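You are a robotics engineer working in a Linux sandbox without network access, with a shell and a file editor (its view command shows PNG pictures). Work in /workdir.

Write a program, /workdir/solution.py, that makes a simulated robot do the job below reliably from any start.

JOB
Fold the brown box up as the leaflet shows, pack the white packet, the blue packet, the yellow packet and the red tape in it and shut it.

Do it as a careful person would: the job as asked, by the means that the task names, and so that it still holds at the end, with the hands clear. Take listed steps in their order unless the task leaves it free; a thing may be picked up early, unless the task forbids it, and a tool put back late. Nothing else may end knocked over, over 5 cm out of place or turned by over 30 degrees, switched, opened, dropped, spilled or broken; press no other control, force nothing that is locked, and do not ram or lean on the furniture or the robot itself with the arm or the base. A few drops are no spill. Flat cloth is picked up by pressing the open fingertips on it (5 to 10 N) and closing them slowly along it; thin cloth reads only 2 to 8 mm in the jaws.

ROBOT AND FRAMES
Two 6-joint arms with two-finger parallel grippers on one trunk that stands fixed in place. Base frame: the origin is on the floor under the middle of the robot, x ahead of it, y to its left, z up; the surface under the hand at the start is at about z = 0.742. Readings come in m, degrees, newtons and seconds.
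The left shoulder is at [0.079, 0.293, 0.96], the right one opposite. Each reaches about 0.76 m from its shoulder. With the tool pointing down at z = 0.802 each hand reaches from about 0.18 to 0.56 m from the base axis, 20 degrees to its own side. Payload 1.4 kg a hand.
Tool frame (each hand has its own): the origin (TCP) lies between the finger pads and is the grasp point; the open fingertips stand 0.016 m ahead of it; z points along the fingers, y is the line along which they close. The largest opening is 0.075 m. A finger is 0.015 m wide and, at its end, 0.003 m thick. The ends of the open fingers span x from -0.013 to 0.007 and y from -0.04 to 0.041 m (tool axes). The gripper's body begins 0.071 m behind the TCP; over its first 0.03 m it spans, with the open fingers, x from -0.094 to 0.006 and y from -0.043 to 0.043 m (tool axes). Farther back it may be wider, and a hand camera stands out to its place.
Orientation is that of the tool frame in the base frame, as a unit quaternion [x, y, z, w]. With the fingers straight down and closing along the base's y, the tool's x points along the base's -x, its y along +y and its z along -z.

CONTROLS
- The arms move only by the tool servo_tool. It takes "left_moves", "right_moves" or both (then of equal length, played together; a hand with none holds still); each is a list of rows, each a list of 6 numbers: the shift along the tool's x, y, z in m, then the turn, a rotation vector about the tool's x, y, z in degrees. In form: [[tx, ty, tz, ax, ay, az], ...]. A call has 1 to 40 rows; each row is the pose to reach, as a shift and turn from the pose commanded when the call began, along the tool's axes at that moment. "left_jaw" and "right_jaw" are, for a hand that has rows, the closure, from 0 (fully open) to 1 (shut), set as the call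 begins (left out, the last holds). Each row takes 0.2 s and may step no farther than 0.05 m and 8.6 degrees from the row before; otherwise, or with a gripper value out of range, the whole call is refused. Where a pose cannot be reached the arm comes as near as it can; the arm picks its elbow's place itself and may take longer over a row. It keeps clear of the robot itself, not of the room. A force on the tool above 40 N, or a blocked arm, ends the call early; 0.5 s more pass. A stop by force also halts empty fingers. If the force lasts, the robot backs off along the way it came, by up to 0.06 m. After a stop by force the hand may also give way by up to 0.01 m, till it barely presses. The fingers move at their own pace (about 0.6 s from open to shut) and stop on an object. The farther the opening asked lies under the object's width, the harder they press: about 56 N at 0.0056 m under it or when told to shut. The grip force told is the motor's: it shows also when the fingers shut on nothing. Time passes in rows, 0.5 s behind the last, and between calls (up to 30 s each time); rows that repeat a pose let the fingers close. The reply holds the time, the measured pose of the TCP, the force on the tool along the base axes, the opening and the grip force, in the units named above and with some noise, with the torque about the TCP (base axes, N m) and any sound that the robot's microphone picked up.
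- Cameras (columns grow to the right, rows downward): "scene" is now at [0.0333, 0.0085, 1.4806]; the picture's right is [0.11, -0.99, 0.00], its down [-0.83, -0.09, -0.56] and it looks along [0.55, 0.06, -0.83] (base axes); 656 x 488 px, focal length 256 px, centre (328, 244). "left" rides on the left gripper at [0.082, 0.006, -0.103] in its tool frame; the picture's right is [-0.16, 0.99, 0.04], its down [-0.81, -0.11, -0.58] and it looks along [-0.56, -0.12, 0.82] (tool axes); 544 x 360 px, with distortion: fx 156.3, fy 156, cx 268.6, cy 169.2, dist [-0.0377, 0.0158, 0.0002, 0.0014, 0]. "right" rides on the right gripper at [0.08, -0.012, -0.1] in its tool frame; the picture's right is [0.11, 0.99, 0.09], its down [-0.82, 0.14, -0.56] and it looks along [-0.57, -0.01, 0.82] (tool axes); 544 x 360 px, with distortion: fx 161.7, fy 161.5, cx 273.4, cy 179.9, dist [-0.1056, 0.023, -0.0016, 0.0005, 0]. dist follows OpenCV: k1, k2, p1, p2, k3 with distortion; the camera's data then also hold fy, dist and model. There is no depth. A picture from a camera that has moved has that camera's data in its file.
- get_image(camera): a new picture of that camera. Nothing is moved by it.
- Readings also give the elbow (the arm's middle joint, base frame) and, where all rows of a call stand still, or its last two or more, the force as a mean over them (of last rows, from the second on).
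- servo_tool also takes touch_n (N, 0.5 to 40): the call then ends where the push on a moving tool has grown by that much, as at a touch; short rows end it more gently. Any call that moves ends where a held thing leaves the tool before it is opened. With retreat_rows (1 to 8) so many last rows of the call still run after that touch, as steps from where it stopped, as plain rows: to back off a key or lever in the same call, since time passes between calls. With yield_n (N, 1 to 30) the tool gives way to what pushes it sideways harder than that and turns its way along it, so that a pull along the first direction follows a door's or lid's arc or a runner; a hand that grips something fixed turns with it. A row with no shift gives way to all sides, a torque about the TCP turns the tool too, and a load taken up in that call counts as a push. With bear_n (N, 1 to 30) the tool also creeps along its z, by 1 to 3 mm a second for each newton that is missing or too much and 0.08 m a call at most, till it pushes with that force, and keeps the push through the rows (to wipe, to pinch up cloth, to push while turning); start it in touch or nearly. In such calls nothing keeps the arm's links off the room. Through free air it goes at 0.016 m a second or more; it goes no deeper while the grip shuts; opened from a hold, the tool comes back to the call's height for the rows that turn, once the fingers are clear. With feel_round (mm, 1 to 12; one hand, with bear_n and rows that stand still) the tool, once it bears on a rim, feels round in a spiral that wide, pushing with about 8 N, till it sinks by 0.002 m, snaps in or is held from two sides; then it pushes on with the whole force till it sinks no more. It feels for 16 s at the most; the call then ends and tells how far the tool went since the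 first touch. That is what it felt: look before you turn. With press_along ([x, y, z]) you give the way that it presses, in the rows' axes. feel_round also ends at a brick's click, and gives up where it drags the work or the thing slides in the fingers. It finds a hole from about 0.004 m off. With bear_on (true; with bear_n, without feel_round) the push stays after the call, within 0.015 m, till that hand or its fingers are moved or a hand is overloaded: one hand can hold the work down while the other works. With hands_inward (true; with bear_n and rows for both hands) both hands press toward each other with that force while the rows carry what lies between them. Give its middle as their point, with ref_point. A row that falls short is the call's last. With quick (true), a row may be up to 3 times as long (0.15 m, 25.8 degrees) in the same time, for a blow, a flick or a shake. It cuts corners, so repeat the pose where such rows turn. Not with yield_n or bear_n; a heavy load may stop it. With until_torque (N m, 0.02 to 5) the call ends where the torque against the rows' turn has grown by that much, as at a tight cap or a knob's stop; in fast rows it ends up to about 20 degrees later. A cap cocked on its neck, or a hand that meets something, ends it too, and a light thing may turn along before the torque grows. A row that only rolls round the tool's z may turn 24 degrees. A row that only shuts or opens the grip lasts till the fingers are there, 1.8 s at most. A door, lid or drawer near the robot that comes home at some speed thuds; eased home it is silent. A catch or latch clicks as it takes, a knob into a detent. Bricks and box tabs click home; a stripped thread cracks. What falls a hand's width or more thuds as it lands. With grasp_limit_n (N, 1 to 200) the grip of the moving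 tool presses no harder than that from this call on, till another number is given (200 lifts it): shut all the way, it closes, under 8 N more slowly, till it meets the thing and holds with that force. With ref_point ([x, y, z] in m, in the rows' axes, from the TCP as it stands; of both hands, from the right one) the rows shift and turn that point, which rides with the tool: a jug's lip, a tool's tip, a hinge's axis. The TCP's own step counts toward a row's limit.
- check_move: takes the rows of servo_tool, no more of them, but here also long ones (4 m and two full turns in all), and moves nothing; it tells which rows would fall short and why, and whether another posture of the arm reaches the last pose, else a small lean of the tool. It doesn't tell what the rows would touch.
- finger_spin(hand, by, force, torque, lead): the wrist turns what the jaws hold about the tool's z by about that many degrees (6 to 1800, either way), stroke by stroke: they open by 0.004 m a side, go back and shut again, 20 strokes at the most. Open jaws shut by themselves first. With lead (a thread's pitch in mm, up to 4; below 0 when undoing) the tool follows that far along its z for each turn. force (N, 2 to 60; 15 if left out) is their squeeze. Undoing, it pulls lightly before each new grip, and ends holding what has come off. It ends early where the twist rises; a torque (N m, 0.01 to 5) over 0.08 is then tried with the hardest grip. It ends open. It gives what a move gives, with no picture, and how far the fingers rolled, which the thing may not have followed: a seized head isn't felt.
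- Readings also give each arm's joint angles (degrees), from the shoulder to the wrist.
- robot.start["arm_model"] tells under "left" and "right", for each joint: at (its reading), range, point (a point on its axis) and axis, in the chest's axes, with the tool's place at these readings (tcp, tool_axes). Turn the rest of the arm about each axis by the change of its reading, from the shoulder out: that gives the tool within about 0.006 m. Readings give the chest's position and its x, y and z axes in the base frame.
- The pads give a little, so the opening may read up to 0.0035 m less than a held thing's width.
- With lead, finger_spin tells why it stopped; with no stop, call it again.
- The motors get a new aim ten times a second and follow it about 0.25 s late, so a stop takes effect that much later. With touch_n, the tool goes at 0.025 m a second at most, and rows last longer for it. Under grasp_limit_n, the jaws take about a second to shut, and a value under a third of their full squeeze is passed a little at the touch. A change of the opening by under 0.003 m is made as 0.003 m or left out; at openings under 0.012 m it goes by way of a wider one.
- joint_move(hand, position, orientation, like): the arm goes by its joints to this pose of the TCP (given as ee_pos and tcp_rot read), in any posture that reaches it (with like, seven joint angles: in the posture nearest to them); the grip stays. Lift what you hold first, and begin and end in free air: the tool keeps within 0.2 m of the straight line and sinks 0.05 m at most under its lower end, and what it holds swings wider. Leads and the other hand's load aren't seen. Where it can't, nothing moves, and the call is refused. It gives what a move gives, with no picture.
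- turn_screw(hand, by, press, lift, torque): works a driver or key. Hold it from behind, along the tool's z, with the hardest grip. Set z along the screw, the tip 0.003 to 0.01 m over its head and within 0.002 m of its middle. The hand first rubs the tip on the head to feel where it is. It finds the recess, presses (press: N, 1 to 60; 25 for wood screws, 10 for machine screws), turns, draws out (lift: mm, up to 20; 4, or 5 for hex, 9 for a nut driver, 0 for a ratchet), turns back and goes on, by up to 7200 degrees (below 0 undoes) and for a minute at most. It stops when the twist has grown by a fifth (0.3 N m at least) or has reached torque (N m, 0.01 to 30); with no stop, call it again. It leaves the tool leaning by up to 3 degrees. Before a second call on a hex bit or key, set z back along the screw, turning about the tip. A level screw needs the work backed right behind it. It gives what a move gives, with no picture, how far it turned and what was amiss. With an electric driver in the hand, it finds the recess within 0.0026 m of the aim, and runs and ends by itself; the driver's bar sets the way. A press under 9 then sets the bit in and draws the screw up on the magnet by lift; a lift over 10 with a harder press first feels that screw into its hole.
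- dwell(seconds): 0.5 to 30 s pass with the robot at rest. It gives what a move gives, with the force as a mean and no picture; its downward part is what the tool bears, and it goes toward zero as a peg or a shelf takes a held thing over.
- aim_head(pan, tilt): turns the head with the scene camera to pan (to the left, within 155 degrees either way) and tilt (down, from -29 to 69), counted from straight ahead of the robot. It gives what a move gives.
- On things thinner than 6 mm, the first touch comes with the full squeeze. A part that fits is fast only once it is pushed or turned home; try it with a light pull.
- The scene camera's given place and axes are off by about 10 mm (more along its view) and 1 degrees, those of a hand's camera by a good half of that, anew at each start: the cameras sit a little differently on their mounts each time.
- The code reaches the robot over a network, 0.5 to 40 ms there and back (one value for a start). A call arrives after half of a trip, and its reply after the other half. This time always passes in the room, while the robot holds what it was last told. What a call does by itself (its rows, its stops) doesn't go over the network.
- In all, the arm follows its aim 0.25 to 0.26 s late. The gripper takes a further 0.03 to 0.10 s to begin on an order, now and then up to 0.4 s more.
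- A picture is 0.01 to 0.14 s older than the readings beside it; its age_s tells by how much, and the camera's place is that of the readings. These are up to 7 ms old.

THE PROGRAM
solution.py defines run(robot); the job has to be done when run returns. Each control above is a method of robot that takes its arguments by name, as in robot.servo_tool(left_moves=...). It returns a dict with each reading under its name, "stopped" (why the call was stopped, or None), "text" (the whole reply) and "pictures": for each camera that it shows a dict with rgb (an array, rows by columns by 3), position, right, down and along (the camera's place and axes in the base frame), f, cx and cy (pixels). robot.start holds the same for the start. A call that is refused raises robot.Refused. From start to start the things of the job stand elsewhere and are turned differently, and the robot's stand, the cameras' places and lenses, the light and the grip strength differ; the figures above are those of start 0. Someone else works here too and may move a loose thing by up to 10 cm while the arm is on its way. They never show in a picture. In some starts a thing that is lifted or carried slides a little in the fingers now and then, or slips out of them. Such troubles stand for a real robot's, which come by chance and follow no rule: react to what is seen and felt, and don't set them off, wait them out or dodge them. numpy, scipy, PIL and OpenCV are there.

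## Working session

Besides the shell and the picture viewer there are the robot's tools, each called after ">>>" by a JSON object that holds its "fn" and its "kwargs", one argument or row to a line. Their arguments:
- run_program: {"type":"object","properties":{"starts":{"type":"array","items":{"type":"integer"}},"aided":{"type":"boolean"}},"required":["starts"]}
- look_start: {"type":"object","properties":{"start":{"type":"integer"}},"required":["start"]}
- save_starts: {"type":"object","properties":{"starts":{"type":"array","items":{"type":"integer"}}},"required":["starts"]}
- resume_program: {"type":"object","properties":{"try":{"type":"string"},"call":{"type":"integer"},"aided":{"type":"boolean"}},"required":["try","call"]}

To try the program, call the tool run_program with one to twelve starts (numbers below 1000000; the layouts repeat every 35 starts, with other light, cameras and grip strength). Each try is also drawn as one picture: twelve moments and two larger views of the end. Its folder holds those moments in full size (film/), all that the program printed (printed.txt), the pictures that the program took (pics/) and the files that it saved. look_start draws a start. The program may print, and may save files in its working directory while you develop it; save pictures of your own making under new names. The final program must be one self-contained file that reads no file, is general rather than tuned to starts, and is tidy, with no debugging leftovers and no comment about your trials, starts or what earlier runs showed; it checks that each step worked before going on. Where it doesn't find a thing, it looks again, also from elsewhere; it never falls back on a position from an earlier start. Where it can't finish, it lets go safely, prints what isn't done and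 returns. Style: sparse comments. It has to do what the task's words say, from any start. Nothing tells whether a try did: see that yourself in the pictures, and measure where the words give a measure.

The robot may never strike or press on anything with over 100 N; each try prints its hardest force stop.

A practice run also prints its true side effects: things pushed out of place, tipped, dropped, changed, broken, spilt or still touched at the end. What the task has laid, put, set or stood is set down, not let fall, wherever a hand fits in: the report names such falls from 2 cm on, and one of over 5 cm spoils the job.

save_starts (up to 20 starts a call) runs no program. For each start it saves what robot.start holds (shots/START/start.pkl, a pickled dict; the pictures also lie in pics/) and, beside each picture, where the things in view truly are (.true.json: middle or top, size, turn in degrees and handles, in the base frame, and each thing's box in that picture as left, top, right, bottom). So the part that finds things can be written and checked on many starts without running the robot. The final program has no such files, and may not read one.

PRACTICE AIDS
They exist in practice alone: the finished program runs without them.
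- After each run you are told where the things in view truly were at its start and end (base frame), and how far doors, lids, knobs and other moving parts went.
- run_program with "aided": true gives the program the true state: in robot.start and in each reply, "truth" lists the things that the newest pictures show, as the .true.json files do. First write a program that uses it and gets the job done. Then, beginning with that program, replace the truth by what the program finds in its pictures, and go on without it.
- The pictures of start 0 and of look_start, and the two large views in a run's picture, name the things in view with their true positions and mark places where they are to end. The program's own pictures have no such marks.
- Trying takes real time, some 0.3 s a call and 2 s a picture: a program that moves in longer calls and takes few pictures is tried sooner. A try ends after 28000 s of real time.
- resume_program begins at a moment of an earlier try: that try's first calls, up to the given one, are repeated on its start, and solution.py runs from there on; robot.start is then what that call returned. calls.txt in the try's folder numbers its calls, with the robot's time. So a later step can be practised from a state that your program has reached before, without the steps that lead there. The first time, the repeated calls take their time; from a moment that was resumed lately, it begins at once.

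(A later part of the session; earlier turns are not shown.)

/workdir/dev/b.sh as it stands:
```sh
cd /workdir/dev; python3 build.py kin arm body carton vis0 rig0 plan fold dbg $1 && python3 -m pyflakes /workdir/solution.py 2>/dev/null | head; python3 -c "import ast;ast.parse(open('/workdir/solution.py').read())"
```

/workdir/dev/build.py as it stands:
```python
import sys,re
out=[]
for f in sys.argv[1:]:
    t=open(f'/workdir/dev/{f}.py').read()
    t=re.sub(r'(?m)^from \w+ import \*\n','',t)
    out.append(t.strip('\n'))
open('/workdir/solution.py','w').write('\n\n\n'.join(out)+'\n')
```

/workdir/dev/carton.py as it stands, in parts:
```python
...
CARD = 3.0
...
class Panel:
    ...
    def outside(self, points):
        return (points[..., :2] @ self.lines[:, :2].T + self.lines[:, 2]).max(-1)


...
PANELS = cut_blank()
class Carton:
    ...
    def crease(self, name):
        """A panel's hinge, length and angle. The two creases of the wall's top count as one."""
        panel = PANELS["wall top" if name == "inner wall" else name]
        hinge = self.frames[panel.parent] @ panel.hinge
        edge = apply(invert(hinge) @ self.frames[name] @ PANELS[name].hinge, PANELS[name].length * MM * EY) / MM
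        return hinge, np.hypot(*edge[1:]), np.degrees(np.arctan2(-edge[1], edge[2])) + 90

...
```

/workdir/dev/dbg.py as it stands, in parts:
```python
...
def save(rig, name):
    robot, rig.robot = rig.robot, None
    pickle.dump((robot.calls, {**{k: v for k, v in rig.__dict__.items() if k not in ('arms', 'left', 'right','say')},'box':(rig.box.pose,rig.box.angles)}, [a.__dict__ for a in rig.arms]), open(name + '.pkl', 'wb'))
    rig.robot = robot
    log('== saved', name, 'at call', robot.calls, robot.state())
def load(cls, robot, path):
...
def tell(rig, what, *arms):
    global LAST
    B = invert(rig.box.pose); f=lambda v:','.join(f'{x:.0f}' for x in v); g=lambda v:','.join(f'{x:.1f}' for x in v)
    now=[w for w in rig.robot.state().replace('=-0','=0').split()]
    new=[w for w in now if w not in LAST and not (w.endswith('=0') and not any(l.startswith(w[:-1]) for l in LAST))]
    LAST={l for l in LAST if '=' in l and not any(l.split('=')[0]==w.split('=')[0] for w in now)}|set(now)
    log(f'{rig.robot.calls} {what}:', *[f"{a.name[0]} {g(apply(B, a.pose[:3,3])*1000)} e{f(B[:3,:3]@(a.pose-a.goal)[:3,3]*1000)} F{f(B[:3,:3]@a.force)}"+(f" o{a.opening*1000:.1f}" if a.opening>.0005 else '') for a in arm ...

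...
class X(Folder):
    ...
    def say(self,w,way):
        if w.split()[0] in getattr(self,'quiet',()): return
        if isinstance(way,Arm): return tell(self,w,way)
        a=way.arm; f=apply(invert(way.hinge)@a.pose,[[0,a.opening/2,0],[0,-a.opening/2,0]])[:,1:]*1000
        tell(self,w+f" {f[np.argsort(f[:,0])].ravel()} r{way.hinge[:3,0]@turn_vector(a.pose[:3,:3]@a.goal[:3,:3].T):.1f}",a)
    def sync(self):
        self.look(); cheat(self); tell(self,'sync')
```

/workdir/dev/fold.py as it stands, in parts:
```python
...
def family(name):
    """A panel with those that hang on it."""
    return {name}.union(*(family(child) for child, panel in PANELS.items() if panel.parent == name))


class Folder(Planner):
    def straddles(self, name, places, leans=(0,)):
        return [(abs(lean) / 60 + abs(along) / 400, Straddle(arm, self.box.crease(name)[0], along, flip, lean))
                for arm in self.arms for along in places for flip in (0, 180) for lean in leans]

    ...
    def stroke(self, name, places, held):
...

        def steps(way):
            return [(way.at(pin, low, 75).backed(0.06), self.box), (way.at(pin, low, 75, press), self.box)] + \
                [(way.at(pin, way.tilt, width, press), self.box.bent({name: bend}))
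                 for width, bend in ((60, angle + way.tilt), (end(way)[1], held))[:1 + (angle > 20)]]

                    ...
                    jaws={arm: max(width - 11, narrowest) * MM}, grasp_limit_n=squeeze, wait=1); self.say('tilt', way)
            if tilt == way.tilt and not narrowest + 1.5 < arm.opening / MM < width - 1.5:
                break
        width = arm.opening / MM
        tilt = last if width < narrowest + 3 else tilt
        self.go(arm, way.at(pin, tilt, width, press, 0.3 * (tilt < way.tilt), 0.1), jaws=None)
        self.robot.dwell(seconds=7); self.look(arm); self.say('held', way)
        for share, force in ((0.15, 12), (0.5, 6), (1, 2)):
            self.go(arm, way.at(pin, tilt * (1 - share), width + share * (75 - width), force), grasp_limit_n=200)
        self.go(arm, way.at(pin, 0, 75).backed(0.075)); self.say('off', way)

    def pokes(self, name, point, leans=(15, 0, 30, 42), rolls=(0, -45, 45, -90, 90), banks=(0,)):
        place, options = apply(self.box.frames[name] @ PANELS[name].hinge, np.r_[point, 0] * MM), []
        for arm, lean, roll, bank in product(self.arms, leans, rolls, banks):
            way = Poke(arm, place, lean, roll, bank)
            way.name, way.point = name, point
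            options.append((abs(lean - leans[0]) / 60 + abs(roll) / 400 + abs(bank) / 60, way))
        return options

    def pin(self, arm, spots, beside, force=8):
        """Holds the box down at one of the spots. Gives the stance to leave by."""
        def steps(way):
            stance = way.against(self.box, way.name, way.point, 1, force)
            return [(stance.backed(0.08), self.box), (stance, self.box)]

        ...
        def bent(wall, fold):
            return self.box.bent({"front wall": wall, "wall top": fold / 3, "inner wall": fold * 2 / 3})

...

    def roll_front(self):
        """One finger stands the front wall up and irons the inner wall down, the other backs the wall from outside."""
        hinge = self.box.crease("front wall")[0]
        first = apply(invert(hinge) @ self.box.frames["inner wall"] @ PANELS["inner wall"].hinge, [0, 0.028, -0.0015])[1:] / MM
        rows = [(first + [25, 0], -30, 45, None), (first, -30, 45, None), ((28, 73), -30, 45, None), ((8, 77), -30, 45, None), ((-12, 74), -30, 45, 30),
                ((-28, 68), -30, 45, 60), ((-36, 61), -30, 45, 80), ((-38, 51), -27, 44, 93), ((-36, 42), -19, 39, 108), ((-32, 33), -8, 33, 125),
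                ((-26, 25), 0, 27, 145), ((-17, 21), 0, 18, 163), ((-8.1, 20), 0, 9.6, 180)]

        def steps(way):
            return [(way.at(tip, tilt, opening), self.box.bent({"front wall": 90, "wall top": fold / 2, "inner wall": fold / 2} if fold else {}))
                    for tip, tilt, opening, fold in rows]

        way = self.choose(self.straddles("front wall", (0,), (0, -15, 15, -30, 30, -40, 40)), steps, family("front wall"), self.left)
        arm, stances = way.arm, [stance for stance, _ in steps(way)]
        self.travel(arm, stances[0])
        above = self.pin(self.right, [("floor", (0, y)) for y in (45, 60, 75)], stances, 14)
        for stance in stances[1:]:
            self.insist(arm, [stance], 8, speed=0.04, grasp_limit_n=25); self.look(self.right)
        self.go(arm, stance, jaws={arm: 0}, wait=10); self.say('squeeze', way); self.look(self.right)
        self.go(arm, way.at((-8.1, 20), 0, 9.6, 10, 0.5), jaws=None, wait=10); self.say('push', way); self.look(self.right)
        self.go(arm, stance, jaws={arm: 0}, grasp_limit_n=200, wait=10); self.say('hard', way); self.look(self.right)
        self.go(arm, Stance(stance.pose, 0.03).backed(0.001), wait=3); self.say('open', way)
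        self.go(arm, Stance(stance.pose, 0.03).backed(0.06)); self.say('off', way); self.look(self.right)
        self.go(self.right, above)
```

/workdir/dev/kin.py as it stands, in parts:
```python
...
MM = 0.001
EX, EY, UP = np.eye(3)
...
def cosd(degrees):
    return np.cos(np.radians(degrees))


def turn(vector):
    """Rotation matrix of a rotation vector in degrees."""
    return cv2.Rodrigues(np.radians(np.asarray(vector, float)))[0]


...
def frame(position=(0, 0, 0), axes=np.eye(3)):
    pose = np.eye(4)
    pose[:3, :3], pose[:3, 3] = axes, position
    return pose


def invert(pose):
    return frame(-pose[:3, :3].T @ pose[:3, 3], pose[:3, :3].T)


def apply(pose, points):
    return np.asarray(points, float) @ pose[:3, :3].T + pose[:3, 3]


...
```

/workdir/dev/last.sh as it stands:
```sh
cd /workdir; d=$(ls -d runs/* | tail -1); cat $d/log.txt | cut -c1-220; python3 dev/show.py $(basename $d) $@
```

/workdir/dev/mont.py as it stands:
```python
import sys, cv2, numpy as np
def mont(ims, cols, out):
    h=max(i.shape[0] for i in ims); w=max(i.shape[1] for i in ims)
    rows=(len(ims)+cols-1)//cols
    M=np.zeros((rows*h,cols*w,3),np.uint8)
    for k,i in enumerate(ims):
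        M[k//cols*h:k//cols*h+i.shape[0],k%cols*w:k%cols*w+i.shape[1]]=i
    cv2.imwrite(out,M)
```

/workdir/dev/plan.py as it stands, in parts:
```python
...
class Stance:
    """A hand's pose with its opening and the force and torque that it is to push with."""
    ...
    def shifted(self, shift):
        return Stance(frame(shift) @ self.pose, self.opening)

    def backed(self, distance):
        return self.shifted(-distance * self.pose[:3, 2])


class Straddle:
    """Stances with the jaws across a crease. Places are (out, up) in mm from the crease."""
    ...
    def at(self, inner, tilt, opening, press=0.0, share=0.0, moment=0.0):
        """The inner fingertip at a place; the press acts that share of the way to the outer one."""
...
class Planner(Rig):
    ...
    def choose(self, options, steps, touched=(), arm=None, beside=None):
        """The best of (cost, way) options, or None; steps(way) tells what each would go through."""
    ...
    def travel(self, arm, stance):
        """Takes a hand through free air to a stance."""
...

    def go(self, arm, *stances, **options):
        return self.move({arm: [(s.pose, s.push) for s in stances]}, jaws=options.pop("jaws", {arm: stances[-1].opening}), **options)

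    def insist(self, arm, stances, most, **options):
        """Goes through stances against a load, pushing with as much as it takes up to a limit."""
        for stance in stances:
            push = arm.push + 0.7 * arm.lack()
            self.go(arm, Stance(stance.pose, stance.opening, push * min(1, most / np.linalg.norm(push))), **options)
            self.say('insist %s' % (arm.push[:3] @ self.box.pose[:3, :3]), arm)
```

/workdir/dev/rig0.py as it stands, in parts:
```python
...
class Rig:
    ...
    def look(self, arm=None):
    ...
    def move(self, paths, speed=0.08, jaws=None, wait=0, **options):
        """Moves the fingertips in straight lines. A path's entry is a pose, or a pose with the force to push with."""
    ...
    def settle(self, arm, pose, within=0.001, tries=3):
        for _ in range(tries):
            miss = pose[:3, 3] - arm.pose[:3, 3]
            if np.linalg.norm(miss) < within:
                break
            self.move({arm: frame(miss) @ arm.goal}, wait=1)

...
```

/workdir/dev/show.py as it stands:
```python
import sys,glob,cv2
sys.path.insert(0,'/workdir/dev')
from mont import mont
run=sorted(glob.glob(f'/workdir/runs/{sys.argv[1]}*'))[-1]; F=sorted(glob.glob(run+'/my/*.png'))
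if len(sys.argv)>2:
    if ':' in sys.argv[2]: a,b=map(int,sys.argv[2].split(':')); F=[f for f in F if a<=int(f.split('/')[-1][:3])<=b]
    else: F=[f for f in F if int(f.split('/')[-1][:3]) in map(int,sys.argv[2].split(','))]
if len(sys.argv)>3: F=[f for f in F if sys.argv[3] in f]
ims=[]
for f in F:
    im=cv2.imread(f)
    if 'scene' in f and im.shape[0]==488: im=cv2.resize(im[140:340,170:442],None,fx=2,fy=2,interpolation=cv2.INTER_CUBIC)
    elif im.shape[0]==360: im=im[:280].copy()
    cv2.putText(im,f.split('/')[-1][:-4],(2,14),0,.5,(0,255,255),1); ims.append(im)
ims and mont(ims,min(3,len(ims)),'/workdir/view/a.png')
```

```bash
cd /workdir && python3 - <<'EOF'
p='dev/fold.py'; t=open(p).read()
t=t.replace("[0, 0.028, -0.0015]","[0, 0.037, -0.0015]")
a=t.index("        rows = [(first + [25, 0]"); b=t.index("        def steps(way):",a)
t=t[:a]+'''        rows = [(tip, -42, 60, fold) for tip, fold in ((first + [25, 0], None), (first, None), ((28, 82), None), ((6, 87), None), ((-16, 84), 30), ((-34, 75), 60))]
        for fold in (80, 95, 110, 125, 140, 155, 168, 180):
            tip = np.array([-2.7, 57]) + np.array([-3.9, -4]) * max(fold - 140, 0) / 40 + (turn(fold * EX) @ [0, 1.5, 40])[1:]
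            span = np.array([1.5, 15]) - tip
            rows.append((tip, max(-42, np.degrees(np.arctan2(span[1], span[0]))) * (fold < 180), min(60, np.hypot(*span)), fold))

'''+t[b:]
a=t.index("        self.go(arm, stance, jaws={arm: 0}, wait=10)"); b=t.index("        self.go(arm, Stance(stance.pose, 0.03).backed(0.001)")
t=t[:a]+'''        self.go(arm, stance, wait=20); self.say('squeeze', way); self.look(self.right)
        self.go(arm, way.at((-8.1, 12), 0, 9.6, 15, 0.5), jaws=None, wait=10); self.say('push', way); self.look(self.right)
        self.go(arm, way.at((-8.1, 12), 0, 9.6, 25, 0.5), jaws=None, wait=10); self.say('push', way); self.look(self.right)
        self.go(arm, way.at((-8.1, 12), 12, 9.6, 10, 0.5), jaws=None, wait=10); self.say('shear', way); self.look(self.right)
        self.go(arm, stance, jaws={arm: 0}, wait=10); self.say('mid', way); self.look(self.right)
        self.go(arm, stance, jaws={arm: 0}, grasp_limit_n=200, wait=10); self.say('hard', way); self.look(self.right)
'''+t[b:]
open(p,'w').write(t)
EOF
cat > dev/x3.py <<'EOF'
from dbg import *
def run(robot):
    rig = load(X, robot, '045_start21/c'); rig.quiet=()
    rig.roll_front(); rig.sync(); save(rig,'d')
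EOF
bash dev/b.sh x3
```

```text
(no output)
```

>>> {"fn": "resume_program", "kwargs": {
  "try": "045_start21",
  "call": 421,
  "aided": true
}}

```text
start 21: the program ran to its end; ended at 786 s after 49 calls; force stops 0; side effects: kit box front is still touched; kit box inner is still touched; picture: runs/046_start21/film.png
truly, at the start (base frame, m): brown box middle [0.386, -0.063, 0.75], turned 173.0 degrees; white packet middle [0.472, 0.172, 0.759], turned 78.0 degrees; brown box inside top [0.386, -0.065, 0.751], turned 173.0 degrees; blue packet middle [0.594, 0.135, 0.759], turned 65.0 degrees; yellow packet middle [0.4, 0.222, 0.758], turned -19.0 degrees; red tape middle [0.324, 0.18, 0.758], turned 21.0 degrees; brown box right side middle [0.27, -0.05, 0.75], turned to 0.0 degrees (shut 90.0, open 0.0); brown box right back ear middle [0.256, -0.171, 0.75], turned to 0.0 degrees (shut 90.0, open 0.0); brown box inner wall middle [0.407, 0.115, 0.75], turned to 0.0 degrees (shut 90.0, open 0.0); brown box wall top middle [0.404, 0.087, 0.75], turned to -0.0 degrees (shut 90.0, open 0.0); brown box right front ear middle [0.284, 0.072, 0.75], turned to -0.0 degrees (shut 90.0, open 0.0); brown box back wall middle [0.373, -0.185, 0.75], turned to -0.0 degrees (shut 90.0, open 0.0); brown box front wall middle [0.4, 0.058, 0.75], turned to -0.0 degrees (shut 90.0, open 0.0); small buffing wheel middle [0.301, 0.381, 0.755], turned -74.0 degrees; knurled nut middle [0.372, 0.382, 0.756], turned 108.0 degrees; large buffing wheel middle [0.226, 0.389, 0.755], turned -97.0 degrees
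truly, at the end (base frame, m): brown box middle [0.361, -0.057, 0.766], turned 176.0 degrees; white packet middle [0.472, 0.172, 0.759], turned 78.0 degrees; brown box inside top [0.361, -0.059, 0.767], turned 176.0 degrees; blue packet middle [0.594, 0.135, 0.759], turned 65.0 degrees; yellow packet middle [0.374, 0.273, 0.758], turned -19.0 degrees; red tape middle [0.324, 0.18, 0.758], turned 21.0 degrees; brown box wall top middle [0.368, 0.035, 0.833], turned to 39.9 degrees (shut 90.0, open 0.0); brown box inner wall middle [0.367, 0.014, 0.819], turned to 90.2 degrees (shut 90.0, open 0.0); brown box front wall middle [0.368, 0.038, 0.805], turned to 83.6 degrees (shut 90.0, open 0.0); brown box right front ear middle [0.305, 0.036, 0.805], turned to 89.0 degrees (shut 90.0, open 0.0); brown box left back ear middle [0.418, -0.161, 0.779], turned to 83.0 degrees (shut 90.0, open 0.0); brown box right back ear middle [0.29, -0.15, 0.779], turned to 85.0 degrees (shut 90.0, open 0.0); brown box back wall middle [0.352, -0.178, 0.751], turned to 5.4 degrees (shut 90.0, open 0.0); brown box right side middle [0.269, -0.054, 0.791], turned to 87.8 degrees (shut 90.0, open 0.0); brown box left side middle [0.453, -0.068, 0.791], turned to 88.0 degrees (shut 90.0, open 0.0); brown box lid middle [0.343, -0.295, 0.75], turned to 2.6 degrees (shut 90.0, open 0.0)
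truly, parts that move: brown box right side turns from 90 (shut) to 0 (open) degrees: 0 at the start, 0 to 87.9 on the way, 87.8 at the end; brown box right back ear turns from 90 (shut) to 0 (open) degrees: 0 at the start, -5.9 to 145.1 on the way, 85 at the end; brown box inner wall turns from 90 (shut) to 0 (open) degrees: 0 at the start, 0 to 123.2 on the way, 90.2 at the end; brown box wall top turns from 90 (shut) to 0 (open) degrees: -0 at the start, -0 to 60.4 on the way, 39.9 at the end; brown box right front ear turns from 90 (shut) to 0 (open) degrees: -0 at the start, -5.5 to 149 on the way, 89 at the end; brown box back wall turns from 90 (shut) to 0 (open) degrees: -0 at the start, -0.3 to 8.9 on the way, 5.4 at the end; brown box front wall turns from 90 (shut) to 0 (open) degrees: -0 at the start, -0 to 90.5 on the way, 83.6 at the end; brown box left side turns from 90 (shut) to 0 (open) degrees: 90.7 at the start, 86 to 90.7 on the way, 88 at the end
```

```bash
cd /workdir && bash dev/last.sh 444:470 right | grep -v choose
```

```text
428 insist [-0.1 -0.1 -0. ]: l 0.3,-179.2,48.7 e0,-1,-1 F-1,-1,1 o60.1 | box370,-68,750/174/0 LBe=84 LFe=89 Ls=86 RBe=86 RFe=88 Rs=82 fw=35 in=30 top=12
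430 insist [-0.1  0.   0.1]: l -2.2,-150.5,63.5 e-2,-2,0 F1,-1,-2 o60.1 | fw=54 in=34 top=14
432 insist [-0.   0.7 -0.2]: l -1.9,-128.1,68.1 e-2,-2,-0 F-0,-1,-0 o60.1 | fw=65 in=38 top=17
434 insist [ 0.1  1.1 -0.3]: l -1.7,-105.3,66.1 e-2,-1,1 F2,-2,1 o60.1 | fw=80
436 insist [ 0.1  1.5 -0.6]: l -1.4,-86.0,58.4 e-1,0,2 F0,-2,0 o60.1 | LFe=90 RFe=92 fw=90 in=42 top=19
438 insist [ 0.1  1.8 -1.1]: l -1.2,-77.9,50.6 e-1,0,4 F1,-3,3 o60.1 | LFe=91 in=50 top=24
440 insist [-0.2  2.6 -2.2]: l -1.6,-78.3,42.2 e-2,-1,6 F2,-4,6 o57.2 | in=63 top=25
  # 442 servo_tool stopped in row 2 (left hand): the held thing left the tool; the commanded p []
442 insist [0. 0. 0.]: l -2.5,-78.6,38.7 e-0,0,-0 F-0,-1,1 o51.0 | box370,-69,750/174/0 LFe=90 in=73 top=28
444 insist [ 0.1 -0.2  0.2]: l -6.5,-73.8,38.5 e-7,6,12 F2,-2,3 o41.9 | box372,-77,750/174/0 LBe=83 LFe=91 RBe=85 RFe=93 in=81
446 insist [-0.2  0.3 -2.3]: l -7.1,-73.5,37.0 e-7,10,14 F2,-3,6 o33.5 | box372,-80,750/174/0 LFe=90 RFe=91 in=96 top=25
448 insist [-0.7  0.5 -5.4]: l -7.5,-75.4,36.2 e-8,11,17 F4,-3,12 o26.8 | box372,-81,750/174/0 RFe=89 Rs=84 fw=89 in=108 top=26
450 insist [-1.1  0.6 -7.9]: l -7.3,-76.7,35.1 e-7,13,18 F5,-3,16 o22.4 | RFe=90 Rs=85 in=112 top=33
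452 insist [-1.2  0.1 -7.9]: l -8.6,-79.9,34.7 e-9,13,20 F4,-2,16 o20.0 | in=115 top=34
454 squeeze [-18.7  33.4  -7.8  33.1] r-1.6: l -8.1,-83.3,33.2 e-8,10,18 F0,0,5 o10.9 | Ls=87 Rs=87 fw=90 in=123 top=47
  # 456 servo_tool stopped in row 10 (left hand): the held thing left the tool; the commanded  []
456 push [-11.8   4.   -3.5   4. ] r0.3: l -3.5,-88.9,4.0 e2,-1,-3 F-2,1,-1 o8.3 | box371,-76,750/174/0 Ls=88 Rs=88 in=122 top=58
458 push [-8.4  6.7 -0.1  6.7] r0.3: l -2.0,-92.4,6.7 e-2,1,-7 F-0,3,18 o8.3 | box371,-75,750/174/0 in=121
  # 460 servo_tool  ['the left forearm leant on something, up to 8 N']
460 shear [-21.1   7.7 -11.8   8.6] r-6.8: l -6.0,-80.2,8.1 e-6,13,-7 F3,-4,9 o9.4 | box376,-86,751/175/1 bw=1 in=119 top=60
  # 462 servo_tool  ['the left forearm leant on something, up to 8 N']
462 mid [-3.9  7.6  4.7  7.7] r0.8: l 4.5,-97.0,7.7 e5,-4,-7 F-1,1,-2 o8.6 | box364,-67,752/175/1 in=120
464 hard [-3.6  8.3  4.7  8.5] r0.9: l 4.1,-97.2,8.4 e4,-4,-7 F0,1,-2 o8.3 |
466 open [-13.5  12.9  15.1  13.3] r0.8: l 3.8,-97.4,13.1 e4,-4,-3 F1,-0,-0 o28.6 | box365,-58,751/174/1 fw=89 in=110 top=45
467 off [-18.   70.8  10.6  71.1] r0.5: l 14.5,-92.9,70.9 e-1,0,-2 F-2,0,-1 o28.6 | box362,-57,765/176/9 LFe=89 RFe=89 bw=9 fw=84 in=91 top=40
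470 sync: | box361,-57,766/176/8 bw=5 in=90 lid=3
== saved d at call 470 box361,-57,766/176/8 LBe=83 LFe=89 Ls=88 RBe=85 RFe=89 Rs=88 bw=5 fw=84 in=90 lid=3 top=40
```

```bash
cd /workdir
python3 - <<'EOF'
p='dev/fold.py'; t=open(p).read()
a=t.index("        self.go(arm, stance, wait=20)"); 
t=t[:a]+'''        self.go(arm, stance, wait=20); self.say('squeeze', way)
        self.go(self.right, above); self.sync()
        way = Straddle(arm, self.box.crease("front wall")[0], way.along, way.flip, way.lean)
        self.go(arm, way.at((-9, 12), 0, 12), grasp_limit_n=200, wait=3); self.say('ease', way)
        self.go(arm, way.at((-9, 12), 0, 12, 12, 0.5), jaws=None, wait=3); self.say('down', way)
        self.go(arm, way.at((-8.1, 12), 0, 9), wait=5); self.say('shut', way)
        self.way = (way.hinge @ frame(-way.along * MM * EX), way.along, way.flip, way.lean)
'''
t=t.replace('self.straddles("front wall", (0,), (0, -15, 15, -30, 30, -40, 40))','self.straddles("front wall", (-35,), (0, -15, 15, -30, 30, -40, 40))')
t=t.replace("grasp_limit_n=25); self.look(self.right)","grasp_limit_n=200)")
open(p,'w').write(t)
EOF
cat > dev/x3.py <<'EOF'
from dbg import *
def run(robot):
    rig = self = load(X, robot, '045_start21/c'); rig.quiet=()
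    rig.roll_front(); rig.sync(); save(rig,'d')
    def steps(way):
        s=Stance(frame(apply(self.box.pose,[way.x*MM,-.091,.056]),way.axes),0,np.r_[-25*UP,0,0,0])
        return [(s.shifted(.03*UP),self.box),(s,self.box)]
    opts=[]
    for x in (-70,-55,-40):
        for c,w in self.pokes('floor',(x,-91),leans=(15,30,42,50),banks=(0,-20,20,-35,35)): w.x=x; opts.append((c,w))
    way=self.choose(opts,steps,family('front wall')|{'left front ear','left side'},self.right,[Stance(self.left.goal,.009)])
    s=steps(way)[1][0]
    self.travel(self.right,s.shifted(.03*UP)); self.go(self.right,s.shifted(.004*UP)); self.settle(self.right,self.right.goal)
    for f in (2,6,10,15,20,25,30):
        self.go(self.right,Stance(s.pose,0,s.push*f/25),wait=5); tell(self,'ridge %d'%f,self.left,self.right)
    self.look(self.right); self.look(self.left)
    self.go(self.right,s.shifted(.03*UP)); tell(self,'up',self.left,self.right)
    way=Straddle(self.left,*self.way)
    for o in (13,17,24):
        self.go(self.left, way.at((1.5-o, 12), 0, o), wait=3); self.say('open', way)
EOF
bash dev/b.sh x3
```

```text
(no output)
```

>>> {"fn": "resume_program", "kwargs": {
  "try": "045_start21",
  "call": 421,
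  "aided": true
}}

```text
start 21: the program ran to its end; ended at 801 s after 42 calls; force stops 0; side effects: kit box front is still touched; kit box inner is still touched; picture: runs/047_start21/film.png
truly, at the start (base frame, m): brown box middle [0.386, -0.063, 0.75], turned 173.0 degrees; white packet middle [0.472, 0.172, 0.759], turned 78.0 degrees; brown box inside top [0.386, -0.065, 0.751], turned 173.0 degrees; blue packet middle [0.594, 0.135, 0.759], turned 65.0 degrees; yellow packet middle [0.4, 0.222, 0.758], turned -19.0 degrees; red tape middle [0.324, 0.18, 0.758], turned 21.0 degrees; brown box right side middle [0.27, -0.05, 0.75], turned to 0.0 degrees (shut 90.0, open 0.0); brown box right back ear middle [0.256, -0.171, 0.75], turned to 0.0 degrees (shut 90.0, open 0.0); brown box inner wall middle [0.407, 0.115, 0.75], turned to 0.0 degrees (shut 90.0, open 0.0); brown box wall top middle [0.404, 0.087, 0.75], turned to -0.0 degrees (shut 90.0, open 0.0); brown box right front ear middle [0.284, 0.072, 0.75], turned to -0.0 degrees (shut 90.0, open 0.0); brown box back wall middle [0.373, -0.185, 0.75], turned to -0.0 degrees (shut 90.0, open 0.0); brown box front wall middle [0.4, 0.058, 0.75], turned to -0.0 degrees (shut 90.0, open 0.0); small buffing wheel middle [0.301, 0.381, 0.755], turned -74.0 degrees; knurled nut middle [0.372, 0.382, 0.756], turned 108.0 degrees; large buffing wheel middle [0.226, 0.389, 0.755], turned -97.0 degrees
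truly, at the end (base frame, m): brown box middle [0.37, -0.078, 0.753], turned 175.0 degrees; white packet middle [0.472, 0.172, 0.759], turned 78.0 degrees; brown box inside top [0.369, -0.08, 0.754], turned 175.0 degrees; blue packet middle [0.594, 0.135, 0.759], turned 65.0 degrees; yellow packet middle [0.374, 0.273, 0.758], turned -19.0 degrees; red tape middle [0.324, 0.18, 0.758], turned 21.0 degrees; brown box right front ear middle [0.315, 0.02, 0.782], turned to 89.5 degrees (shut 90.0, open 0.0); brown box inner wall middle [0.377, 0.005, 0.786], turned to 112.5 degrees (shut 90.0, open 0.0); brown box front wall middle [0.379, 0.018, 0.781], turned to 89.2 degrees (shut 90.0, open 0.0); brown box wall top middle [0.378, 0.015, 0.808], turned to 49.3 degrees (shut 90.0, open 0.0); brown box right side middle [0.277, -0.07, 0.778], turned to 87.9 degrees (shut 90.0, open 0.0); brown box left side middle [0.461, -0.087, 0.778], turned to 88.0 degrees (shut 90.0, open 0.0); brown box right back ear middle [0.297, -0.168, 0.777], turned to 85.0 degrees (shut 90.0, open 0.0); brown box left back ear middle [0.424, -0.181, 0.777], turned to 83.1 degrees (shut 90.0, open 0.0); brown box back wall middle [0.358, -0.2, 0.75], turned to 1.0 degrees (shut 90.0, open 0.0); box leaflet middle [0.665, -0.13, 0.881], turned -91.0 degrees
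truly, parts that move: brown box right side turns from 90 (shut) to 0 (open) degrees: 0 at the start, 0 to 88 on the way, 87.9 at the end; brown box right back ear turns from 90 (shut) to 0 (open) degrees: 0 at the start, 0 to 85.5 on the way, 85 at the end; brown box inner wall turns from 90 (shut) to 0 (open) degrees: 0 at the start, 0 to 123 on the way, 112.5 at the end; brown box wall top turns from 90 (shut) to 0 (open) degrees: -0 at the start, -0 to 59.1 on the way, 49.3 at the end; brown box right front ear turns from 90 (shut) to 0 (open) degrees: -0 at the start, -0 to 93.6 on the way, 89.5 at the end; brown box back wall turns from 90 (shut) to 0 (open) degrees: -0 at the start, -0.7 to 1 on the way, 1 at the end; brown box front wall turns from 90 (shut) to 0 (open) degrees: -0 at the start, -0 to 90.8 on the way, 89.2 at the end; brown box left back ear turns from 90 (shut) to 0 (open) degrees: 83.5 at the start, 83.1 to 83.5 on the way, 83.1 at the end
```

```bash
cd /workdir && bash dev/last.sh 444:490 | tail -32
```

```text
433 insist [-0.   1.8 -1.3]: l 31.9,-79.3,52.6 e-3,0,4 F1,-2,2 o60.1 | LFe=91 in=50 top=24
434 insist [-0.6  3.  -2.9]: l 30.4,-79.1,41.6 e-5,-1,4 F-0,-4,5 o57.7 | box370,-69,750/174/0 LFe=93 RBe=85 RFe=93 fw=91 in=64 top=27
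435 insist [-0.8  4.  -4. ]: l 30.7,-78.4,38.0 e-4,1,5 F-0,-5,4 o51.7 | LFe=98 RFe=94 in=72 top=30
436 insist [-1.3  5.1 -5.7]: l 30.7,-80.0,33.6 e-4,1,5 F4,-8,8 o42.4 | box370,-70,750/174/0 LFe=97 RFe=93 in=91 top=27
  # 437 servo_tool stopped in row 2 (left hand): the held thing left the tool; the commanded p []
437 insist [0. 0. 0.]: l 28.8,-84.0,31.2 e0,1,-0 F-1,-0,0 o33.0 | box371,-70,750/174/0 LFe=90 RFe=90 Rs=84 fw=89 in=108 top=26
438 insist [ 0.1 -0.3  0.4]: l 29.0,-79.9,30.2 e-6,7,9 F2,-2,2 o25.5 | box370,-77,750/174/0 LBe=83 Rs=85 in=114 top=31
439 insist [-0.5 -0.  -2.2]: l 28.3,-81.5,28.6 e-7,8,10 F3,-2,8 o17.7 | box370,-79,750/174/0 Ls=87 Rs=86 fw=90 in=117 top=43
  # 440 servo_tool stopped in row 1 (left hand): the held thing left the tool; the commanded p []
440 insist [0. 0. 0.]: l 26.7,-85.5,27.8 e1,-0,-1 F-1,1,-2 o8.3 | box371,-79,751/174/0 Ls=88 Rs=88 bw=-1 fw=91 in=123 top=56
441 squeeze [-14.1  25.3  -4.5  25.1] r-1.3: l 27.5,-87.3,25.2 e-8,6,8 F0,1,2 o9.6 | box370,-78,750/174/0 bw=0 fw=90 in=121
443 sync: |
444 ease [-7.4 22.4  3.8 22.3] r-0.1: l 29.5,-94.8,22.3 e-5,-1,7 F1,-2,1 o11.2 | box370,-77,750/174/0 top=54
445 down [-3.6  7.3  7.3  7.5] r1.0: l 38.0,-98.4,7.4 e3,-5,-8 F-2,1,7 o10.9 | box367,-74,750/175/0 in=120 top=57
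  # 446 servo_tool stopped in row 3 (left hand): the held thing left the tool; the commanded p []
446 shut [-1.6  5.6  6.7  5.7] r0.0: l 38.9,-99.1,5.6 e0,0,0 F1,-2,-1 o8.3 | in=121 top=58
447 sync: |
== saved d at call 447 box367,-74,750/175/0 LBe=83 LFe=90 Ls=88 RBe=85 RFe=90 Rs=88 bw=0 fw=90 in=121 top=58
  choose {'arm': 120} -0.23 ('right', [('lean', 15), ('roll', 0), ('bank', 35), ('x', -70)])
  travel lacks -0.6332786422599957 4
  resync [ 0.1 -3.5 -4.7  1.4  0.5  0. ]
451 ridge 2: l 33.2,-95.6,5.6 e-1,0,-0 F-0,-0,-1 o8.3 r -68.2,-90.7,55.4 e2,0,-1 F-1,0,3 |
452 ridge 6: l 33.2,-95.6,5.6 e-1,0,-0 F0,1,-1 o8.3 r -68.4,-89.8,54.7 e2,1,-1 F2,1,6 | box367,-75,750/175/0 top=59
453 ridge 10: l 33.2,-95.6,5.6 e-1,0,-0 F-1,-1,-1 o8.3 r -68.9,-89.4,54.3 e1,2,-2 F1,1,9 |
454 ridge 15: l 33.2,-95.6,5.6 e-1,0,-0 F-1,0,-2 o8.3 r -68.7,-90.4,54.4 e1,1,-2 F-0,1,14 |
455 ridge 20: l 33.2,-95.5,5.6 e-1,1,-0 F-1,0,-3 o8.3 r -68.3,-90.9,54.3 e2,0,-2 F0,0,18 |
456 ridge 25: l 33.2,-95.5,5.6 e-1,1,-0 F-1,0,-3 o8.3 r -67.2,-90.2,53.3 e3,1,-3 F0,0,24 | in=120
457 ridge 30: l 33.2,-95.5,5.5 e-1,1,-0 F-1,0,-4 o8.3 r -66.9,-90.3,52.5 e3,1,-3 F0,-0,28 |
460 up: l 33.1,-95.4,5.6 e-1,1,-0 F-0,1,0 o8.3 r -68.5,-89.8,84.9 e2,1,-1 F-3,-2,-1 | box368,-75,750/175/0
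461 open [-10.2  14.6   1.5  14.7] r0.2: l 29.9,-89.1,14.7 e-0,-1,-1 F-0,1,0 o11.7 | box370,-79,755/175/2 bw=1 in=121 top=55
462 open [-14.2  15.4   2.7  15.5] r0.3: l 30.6,-87.8,15.4 e0,-1,-0 F-0,-0,-0 o16.9 | box370,-78,754/175/2 in=117 top=53
463 open [-20.9  14.7   3.3  14.8] r0.4: l 30.8,-84.7,14.7 e1,-2,-1 F-0,-1,-0 o24.2 | box370,-78,753/175/1 fw=89 in=112 top=49
```

```bash
cd /workdir && cat > dev/x3.py <<'EOF'
from dbg import *
def run(robot):
    rig = self = load(X, robot, '047_start21/d'); rig.quiet=()
    def steps(way):
        s=Stance(frame(apply(self.box.pose,[way.x*MM,-.091,.056]),way.axes),0,np.r_[-25*UP,0,0,0])
        return [(s.shifted(.03*UP),self.box),(s,self.box)]
    opts=[]
    for x in (-70,):
        for c,w in self.pokes('floor',(x,-91),leans=(15,),banks=(35,)): w.x=x; opts.append((c,w))
    way=self.choose(opts,steps,family('front wall')|{'left front ear','left side'},self.right,[Stance(self.left.goal,.009)])
    s=steps(way)[1][0]
    self.travel(self.right,s.shifted(.03*UP)); self.go(self.right,s.shifted(.004*UP)); self.settle(self.right,self.right.goal)
    way=Straddle(self.left,*self.way)
    def press(f): self.go(self.right,Stance(s.pose,0,s.push*f/25),wait=5); tell(self,'ridge %d'%f,self.right)
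    def jaw(o,w=3): self.go(self.left, way.at((1.5-o, 12), 0, o), wait=w); self.say('jaw', way)
    press(3); jaw(13); jaw(17); press(6); press(12); press(20); jaw(13); jaw(9); jaw(9,30)
    press(3); jaw(13); jaw(17)
    self.go(self.right,s.shifted(.03*UP)); tell(self,'up',self.right)
    jaw(24); jaw(30,30)
    self.look(self.right); self.look(self.left); save(rig,'e')
EOF
bash dev/b.sh x3
```

```text
(no output)
```

>>> {"fn": "resume_program", "kwargs": {
  "try": "047_start21",
  "call": 447,
  "aided": true
}}

```text
start 21: the program ran to its end; ended at 817 s after 22 calls; force stops 0; side effects: kit box front is still touched; kit box inner is still touched; picture: runs/048_start21/film.png
truly, at the start (base frame, m): brown box middle [0.386, -0.063, 0.75], turned 173.0 degrees; white packet middle [0.472, 0.172, 0.759], turned 78.0 degrees; brown box inside top [0.386, -0.065, 0.751], turned 173.0 degrees; blue packet middle [0.594, 0.135, 0.759], turned 65.0 degrees; yellow packet middle [0.4, 0.222, 0.758], turned -19.0 degrees; red tape middle [0.324, 0.18, 0.758], turned 21.0 degrees; brown box right side middle [0.27, -0.05, 0.75], turned to 0.0 degrees (shut 90.0, open 0.0); brown box right back ear middle [0.256, -0.171, 0.75], turned to 0.0 degrees (shut 90.0, open 0.0); brown box inner wall middle [0.407, 0.115, 0.75], turned to 0.0 degrees (shut 90.0, open 0.0); brown box wall top middle [0.404, 0.087, 0.75], turned to -0.0 degrees (shut 90.0, open 0.0); brown box right front ear middle [0.284, 0.072, 0.75], turned to -0.0 degrees (shut 90.0, open 0.0); brown box back wall middle [0.373, -0.185, 0.75], turned to -0.0 degrees (shut 90.0, open 0.0); brown box front wall middle [0.4, 0.058, 0.75], turned to -0.0 degrees (shut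 90.0, open 0.0); small buffing wheel middle [0.301, 0.381, 0.755], turned -74.0 degrees; knurled nut middle [0.372, 0.382, 0.756], turned 108.0 degrees; large buffing wheel middle [0.226, 0.389, 0.755], turned -97.0 degrees
truly, at the end (base frame, m): brown box middle [0.37, -0.081, 0.75], turned 175.0 degrees; white packet middle [0.472, 0.172, 0.759], turned 78.0 degrees; brown box inside top [0.37, -0.083, 0.752], turned 175.0 degrees; blue packet middle [0.594, 0.135, 0.759], turned 65.0 degrees; yellow packet middle [0.374, 0.273, 0.758], turned -19.0 degrees; red tape middle [0.324, 0.18, 0.758], turned 21.0 degrees; brown box right front ear middle [0.316, 0.018, 0.777], turned to 89.5 degrees (shut 90.0, open 0.0); brown box inner wall middle [0.378, 0.0, 0.784], turned to 104.4 degrees (shut 90.0, open 0.0); brown box front wall middle [0.38, 0.016, 0.776], turned to 88.3 degrees (shut 90.0, open 0.0); brown box wall top middle [0.379, 0.014, 0.804], turned to 49.6 degrees (shut 90.0, open 0.0); brown box right side middle [0.278, -0.072, 0.776], turned to 87.9 degrees (shut 90.0, open 0.0); brown box left side middle [0.462, -0.09, 0.776], turned to 88.0 degrees (shut 90.0, open 0.0); brown box right back ear middle [0.298, -0.17, 0.776], turned to 84.9 degrees (shut 90.0, open 0.0); brown box left back ear middle [0.425, -0.184, 0.776], turned to 83.0 degrees (shut 90.0, open 0.0); brown box back wall middle [0.359, -0.203, 0.75], turned to 0.2 degrees (shut 90.0, open 0.0); box leaflet middle [0.665, -0.13, 0.881], turned -91.0 degrees
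truly, parts that move: brown box right side turns from 90 (shut) to 0 (open) degrees: 0 at the start, 0 to 88.1 on the way, 87.9 at the end; brown box right back ear turns from 90 (shut) to 0 (open) degrees: 0 at the start, 0 to 85.5 on the way, 84.9 at the end; brown box inner wall turns from 90 (shut) to 0 (open) degrees: 0 at the start, 0 to 123 on the way, 104.4 at the end; brown box wall top turns from 90 (shut) to 0 (open) degrees: -0 at the start, -0 to 62.5 on the way, 49.6 at the end; brown box right front ear turns from 90 (shut) to 0 (open) degrees: -0 at the start, -0 to 93.6 on the way, 89.5 at the end; brown box back wall turns from 90 (shut) to 0 (open) degrees: -0 at the start, -0.7 to 0.5 on the way, 0.2 at the end; brown box front wall turns from 90 (shut) to 0 (open) degrees: -0 at the start, -0 to 90.8 on the way, 88.3 at the end; brown box left back ear turns from 90 (shut) to 0 (open) degrees: 83.5 at the start, 83 to 83.5 on the way, 83 at the end
```

```bash
cd /workdir && bash dev/last.sh 444:490 | tail -32
```

```text
  choose {'arm': 3} -0.23 ('right', [('lean', 15), ('roll', 0), ('bank', 35), ('x', -70)])
  travel lacks -0.6332786422599957 4
  resync [ 0.1 -3.6 -3.5  0.5  0.4  0.2]
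453 ridge 3: r -69.8,-91.8,56.4 e0,-1,0 F-2,-0,2 | box367,-75,750/175/0 LBe=83 LFe=90 Ls=88 RBe=85 RFe=90 Rs=88 fw=90 in=121 top=59
454 jaw [-5.8  9.1  5.9  9.3] r0.8: l 33.2,-93.5,9.2 e3,-5,-7 F0,-0,-2 o11.7 | box368,-74,751/175/1 in=120 top=56
455 jaw [-9.9  9.7  7.   9.9] r0.9: l 32.9,-92.0,9.8 e3,-6,-6 F-1,0,-1 o16.9 | box368,-74,751/175/0 in=117 top=53
456 ridge 6: r -70.9,-91.0,55.5 e-1,-0,-1 F-1,0,6 |
457 ridge 12: r -71.0,-91.0,55.0 e-1,0,-1 F0,0,10 | box368,-74,750/175/0 in=116 top=55
458 ridge 20: r -71.8,-77.4,32.1 e-2,14,-24 F-0,-0,13 | in=109 top=62
459 jaw [-5.4 11.7  5.8 11.8] r0.8: l 31.8,-93.7,11.8 e2,-5,-4 F-1,1,-1 o11.2 | box369,-76,751/176/1 in=116
460 jaw [-4.3 12.1  4.  12.2] r0.4: l 32.0,-93.4,12.1 e2,-3,-4 F-1,-1,-1 o8.3 | box370,-76,751/176/1 in=118
461 jaw [-4.1 12.1  4.2 12.2] r0.4: l 31.9,-93.5,12.1 e2,-3,-4 F0,-0,-1 o8.3 |
462 ridge 3: r -67.8,-83.1,40.0 e2,8,-16 F-1,-0,0 | top=61
463 jaw [-8.8 14.7  2.9 14.8] r0.4: l 32.1,-90.6,14.7 e2,-2,-1 F1,-1,-0 o11.7 | box369,-77,751/175/1 in=119 top=57
464 jaw [-12.8  14.4   4.1  14.6] r0.6: l 31.5,-89.2,14.5 e1,-3,-1 F1,-1,-0 o16.9 | box369,-76,751/175/1 in=115 top=54
465 up: r -69.3,-89.7,85.6 e1,1,-0 F2,1,0 |
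466 jaw [-21.2  15.5   3.   15.5] r0.1: l 30.3,-84.4,15.5 e0,-1,-0 F0,-1,-0 o24.2 | box370,-79,750/175/0 fw=89 in=110 top=51
467 jaw [-29.1  16.6   1.3  16.5] r-0.2: l 29.0,-79.5,16.5 e-1,0,1 F-0,-1,1 o30.4 | box370,-81,750/175/0 fw=88 in=104 top=50
== saved e at call 469 box370,-81,750/175/0 LBe=83 Ls=88 RBe=85 RFe=90 Rs=88 bw=0 fw=88 in=104 top=50
```

```bash
cd /workdir && python3 -c "
import cv2,sys
sys.path.insert(0,'dev')
from mont import mont
ims=[cv2.imread(f) for f in ('runs/046_start21/my/465_right.png','runs/047_start21/my/458_right.png','runs/047_start21/my/459_left.png','runs/048_start21/my/469_left.png')]
mont([cv2.resize(i,None,fx=1.5,fy=1.5,interpolation=cv2.INTER_CUBIC) for i in ims],2,'view/a.png')"; python3 - <<'EOF'
import json,glob
for f in glob.glob('/workdir/shots/21/pics/*scene.true.json'):
    for t in json.load(open(f)) if isinstance(json.load(open(f)),list) else json.load(open(f)).get('things'):
        if 'brown box' in t['name']: print({k:v for k,v in t.items() if k!='box'})
EOF
```

```text
{'name': 'brown box', 'centre': [0.386, -0.063, 0.75], 'size': [0.183, 0.193, 0.003], 'yaw': 173.0, 'tilt': 0, 'foot_top_z': [0.748, 0.751]}
{'name': 'brown box inside', 'top': [0.386, -0.065, 0.751], 'size': [0.156, 0.156], 'yaw': 173.0}
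{'name': 'brown box right side', 'centre': [0.27, -0.05, 0.75], 'moves': 'turns', 'axis': [0.11, 0.99, 0.0], 'pivot': [0.296, -0.053, 0.75], 'now': 0.0, 'shut_open': [90.0, 0.0]}
{'name': 'brown box right back ear', 'centre': [0.256, -0.171, 0.75], 'handles': [[0.258, -0.193, 0.75]], 'moves': 'turns', 'axis': [-0.99, 0.11, 0.0], 'pivot': [0.259, -0.142, 0.75], 'now': 0.0, 'shut_open': [90.0, 0.0]}
{'name': 'brown box inner wall', 'centre': [0.407, 0.115, 0.75], 'handles': [[0.409, 0.132, 0.75]], 'moves': 'turns', 'axis': [0.99, -0.11, 0.0], 'pivot': [0.404, 0.09, 0.75], 'now': 0.0, 'shut_open': [90.0, 0.0]}
{'name': 'brown box wall top', 'centre': [0.404, 0.087, 0.75], 'moves': 'turns', 'axis': [0.99, -0.11, 0.0], 'pivot': [0.403, 0.083, 0.75], 'now': -0.0, 'shut_open': [90.0, 0.0]}
{'name': 'brown box right front ear', 'centre': [0.284, 0.072, 0.75], 'handles': [[0.291, 0.094, 0.75]], 'moves': 'turns', 'axis': [0.99, -0.11, 0.0], 'pivot': [0.28, 0.043, 0.75], 'now': -0.0, 'shut_open': [90.0, 0.0]}
{'name': 'brown box back wall', 'centre': [0.373, -0.185, 0.75], 'moves': 'turns', 'axis': [-0.99, 0.11, 0.0], 'pivot': [0.375, -0.159, 0.75], 'now': -0.0, 'shut_open': [90.0, 0.0]}
{'name': 'brown box front wall', 'centre': [0.4, 0.058, 0.75], 'moves': 'turns', 'axis': [0.99, -0.11, 0.0], 'pivot': [0.397, 0.033, 0.75], 'now': -0.0, 'shut_open': [90.0, 0.0]}
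```

View /workdir/view/a.png

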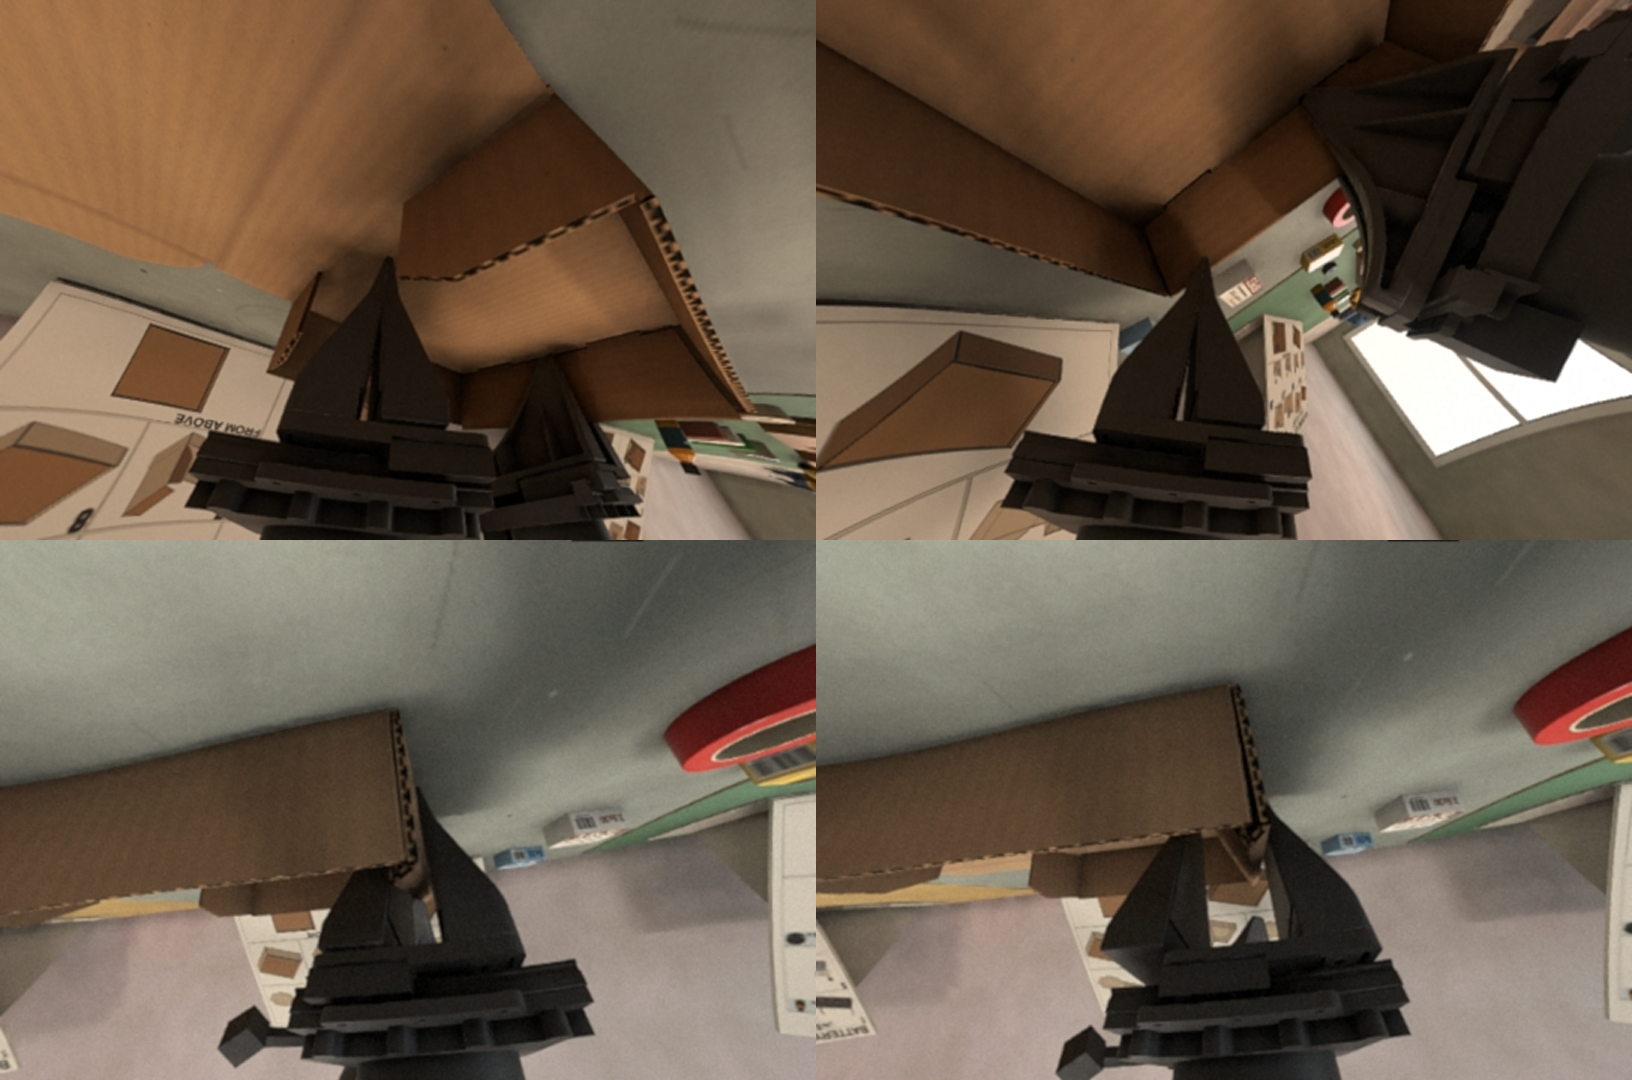

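```bash
cd /workdir && python3 - <<'EOF'
p='dev/fold.py'; t=open(p).read()
a=t.index("    def roll_front("); 
t=t[:a]+'''    def roll_front(self):
        """One finger stands the front wall up and irons the inner wall down, the other backs the wall from outside."""
        hinge, names = self.box.crease("front wall")[0], ("front wall", "wall top", "inner wall")
        wall, top, inner = (self.box.angles[name] for name in names)
        keys = np.array([(wall - 20, top, inner, 24, 30), (wall, top, inner, 24, 30), (90, 20, 42, 24, 14), (90, 28, 55, 27, 10),
                         (90, 88, 57, 43, 3), (90, 90, 90, 44, 1.5)])
        rows = np.vstack([keys[:1]] + [np.linspace(a, b, count + 1)[1:] for a, b, count in zip(keys, keys[1:], (1, 4, 3, 9, 4))])

        def step(way, row):
            box = self.box.bent(dict(zip(names, row)))
            tip = apply(invert(hinge) @ box.frames["inner wall"] @ PANELS["inner wall"].hinge, np.array([0, row[3], -CARD / 2]) * MM)[1:] / MM
            tilt = np.interp(row[1] + row[2], (110, 175), (-25, 0))
            return way.at(tip, tilt, max(row[4] - tip[0], 35 * (row[1] < 25)) / cosd(tilt)), box

        def steps(way):
            return [step(way, row) for row in rows]

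        way = self.choose(self.straddles("front wall", (0,), (0, -15, 15, -30, 30, -40, 40)), steps, family("front wall"), self.left)
        arm, stances = way.arm, [stance for stance, _ in steps(way)]
        self.travel(arm, stances[0])
        above = self.pin(self.right, [("floor", (0, y)) for y in (45, 60, 75)], stances, 22)
        self.insist(arm, stances[1:], 14, speed=0.04, grasp_limit_n=200)
        stance = stances[-1]
        self.go(arm, stance, jaws={arm: 0}, wait=10); self.say('squeeze', way)
        self.go(arm, Stance(stance.pose, 0.03).backed(0.001), wait=3); self.say('open', way)
        self.go(arm, Stance(stance.pose, 0.03).backed(0.07)); self.say('off', way); self.look(self.right)
        self.go(self.right, above)
'''
open(p,'w').write(t)
p='dev/plan.py'; t=open(p).read()
a=t.index("    def go("); b=t.index("    def insist(")
t=t[:a]+'''    def go(self, arm, *stances, **options):
        """Goes through stances. Card that gives way between the jaws is reported as lost, which is no reason to stop."""
        jaws = options.pop("jaws", {arm: stances[-1].opening})
        for path in (stances, stances[-1:], stances[-1:]):
            reply = self.move({arm: [(s.pose, s.push) for s in path]}, jaws=jaws, **options)
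            if "held thing" not in (reply["stopped"] or ""):
                break
        return reply

'''+t[b:]
open(p,'w').write(t)
EOF
cat > dev/x3.py <<'EOF'
from dbg import *
def run(robot):
    rig = load(X, robot, '045_start21/c'); rig.quiet=()
    rig.roll_front(); rig.sync(); save(rig,'d')
EOF
bash dev/b.sh x3
```

```text
(no output)
```

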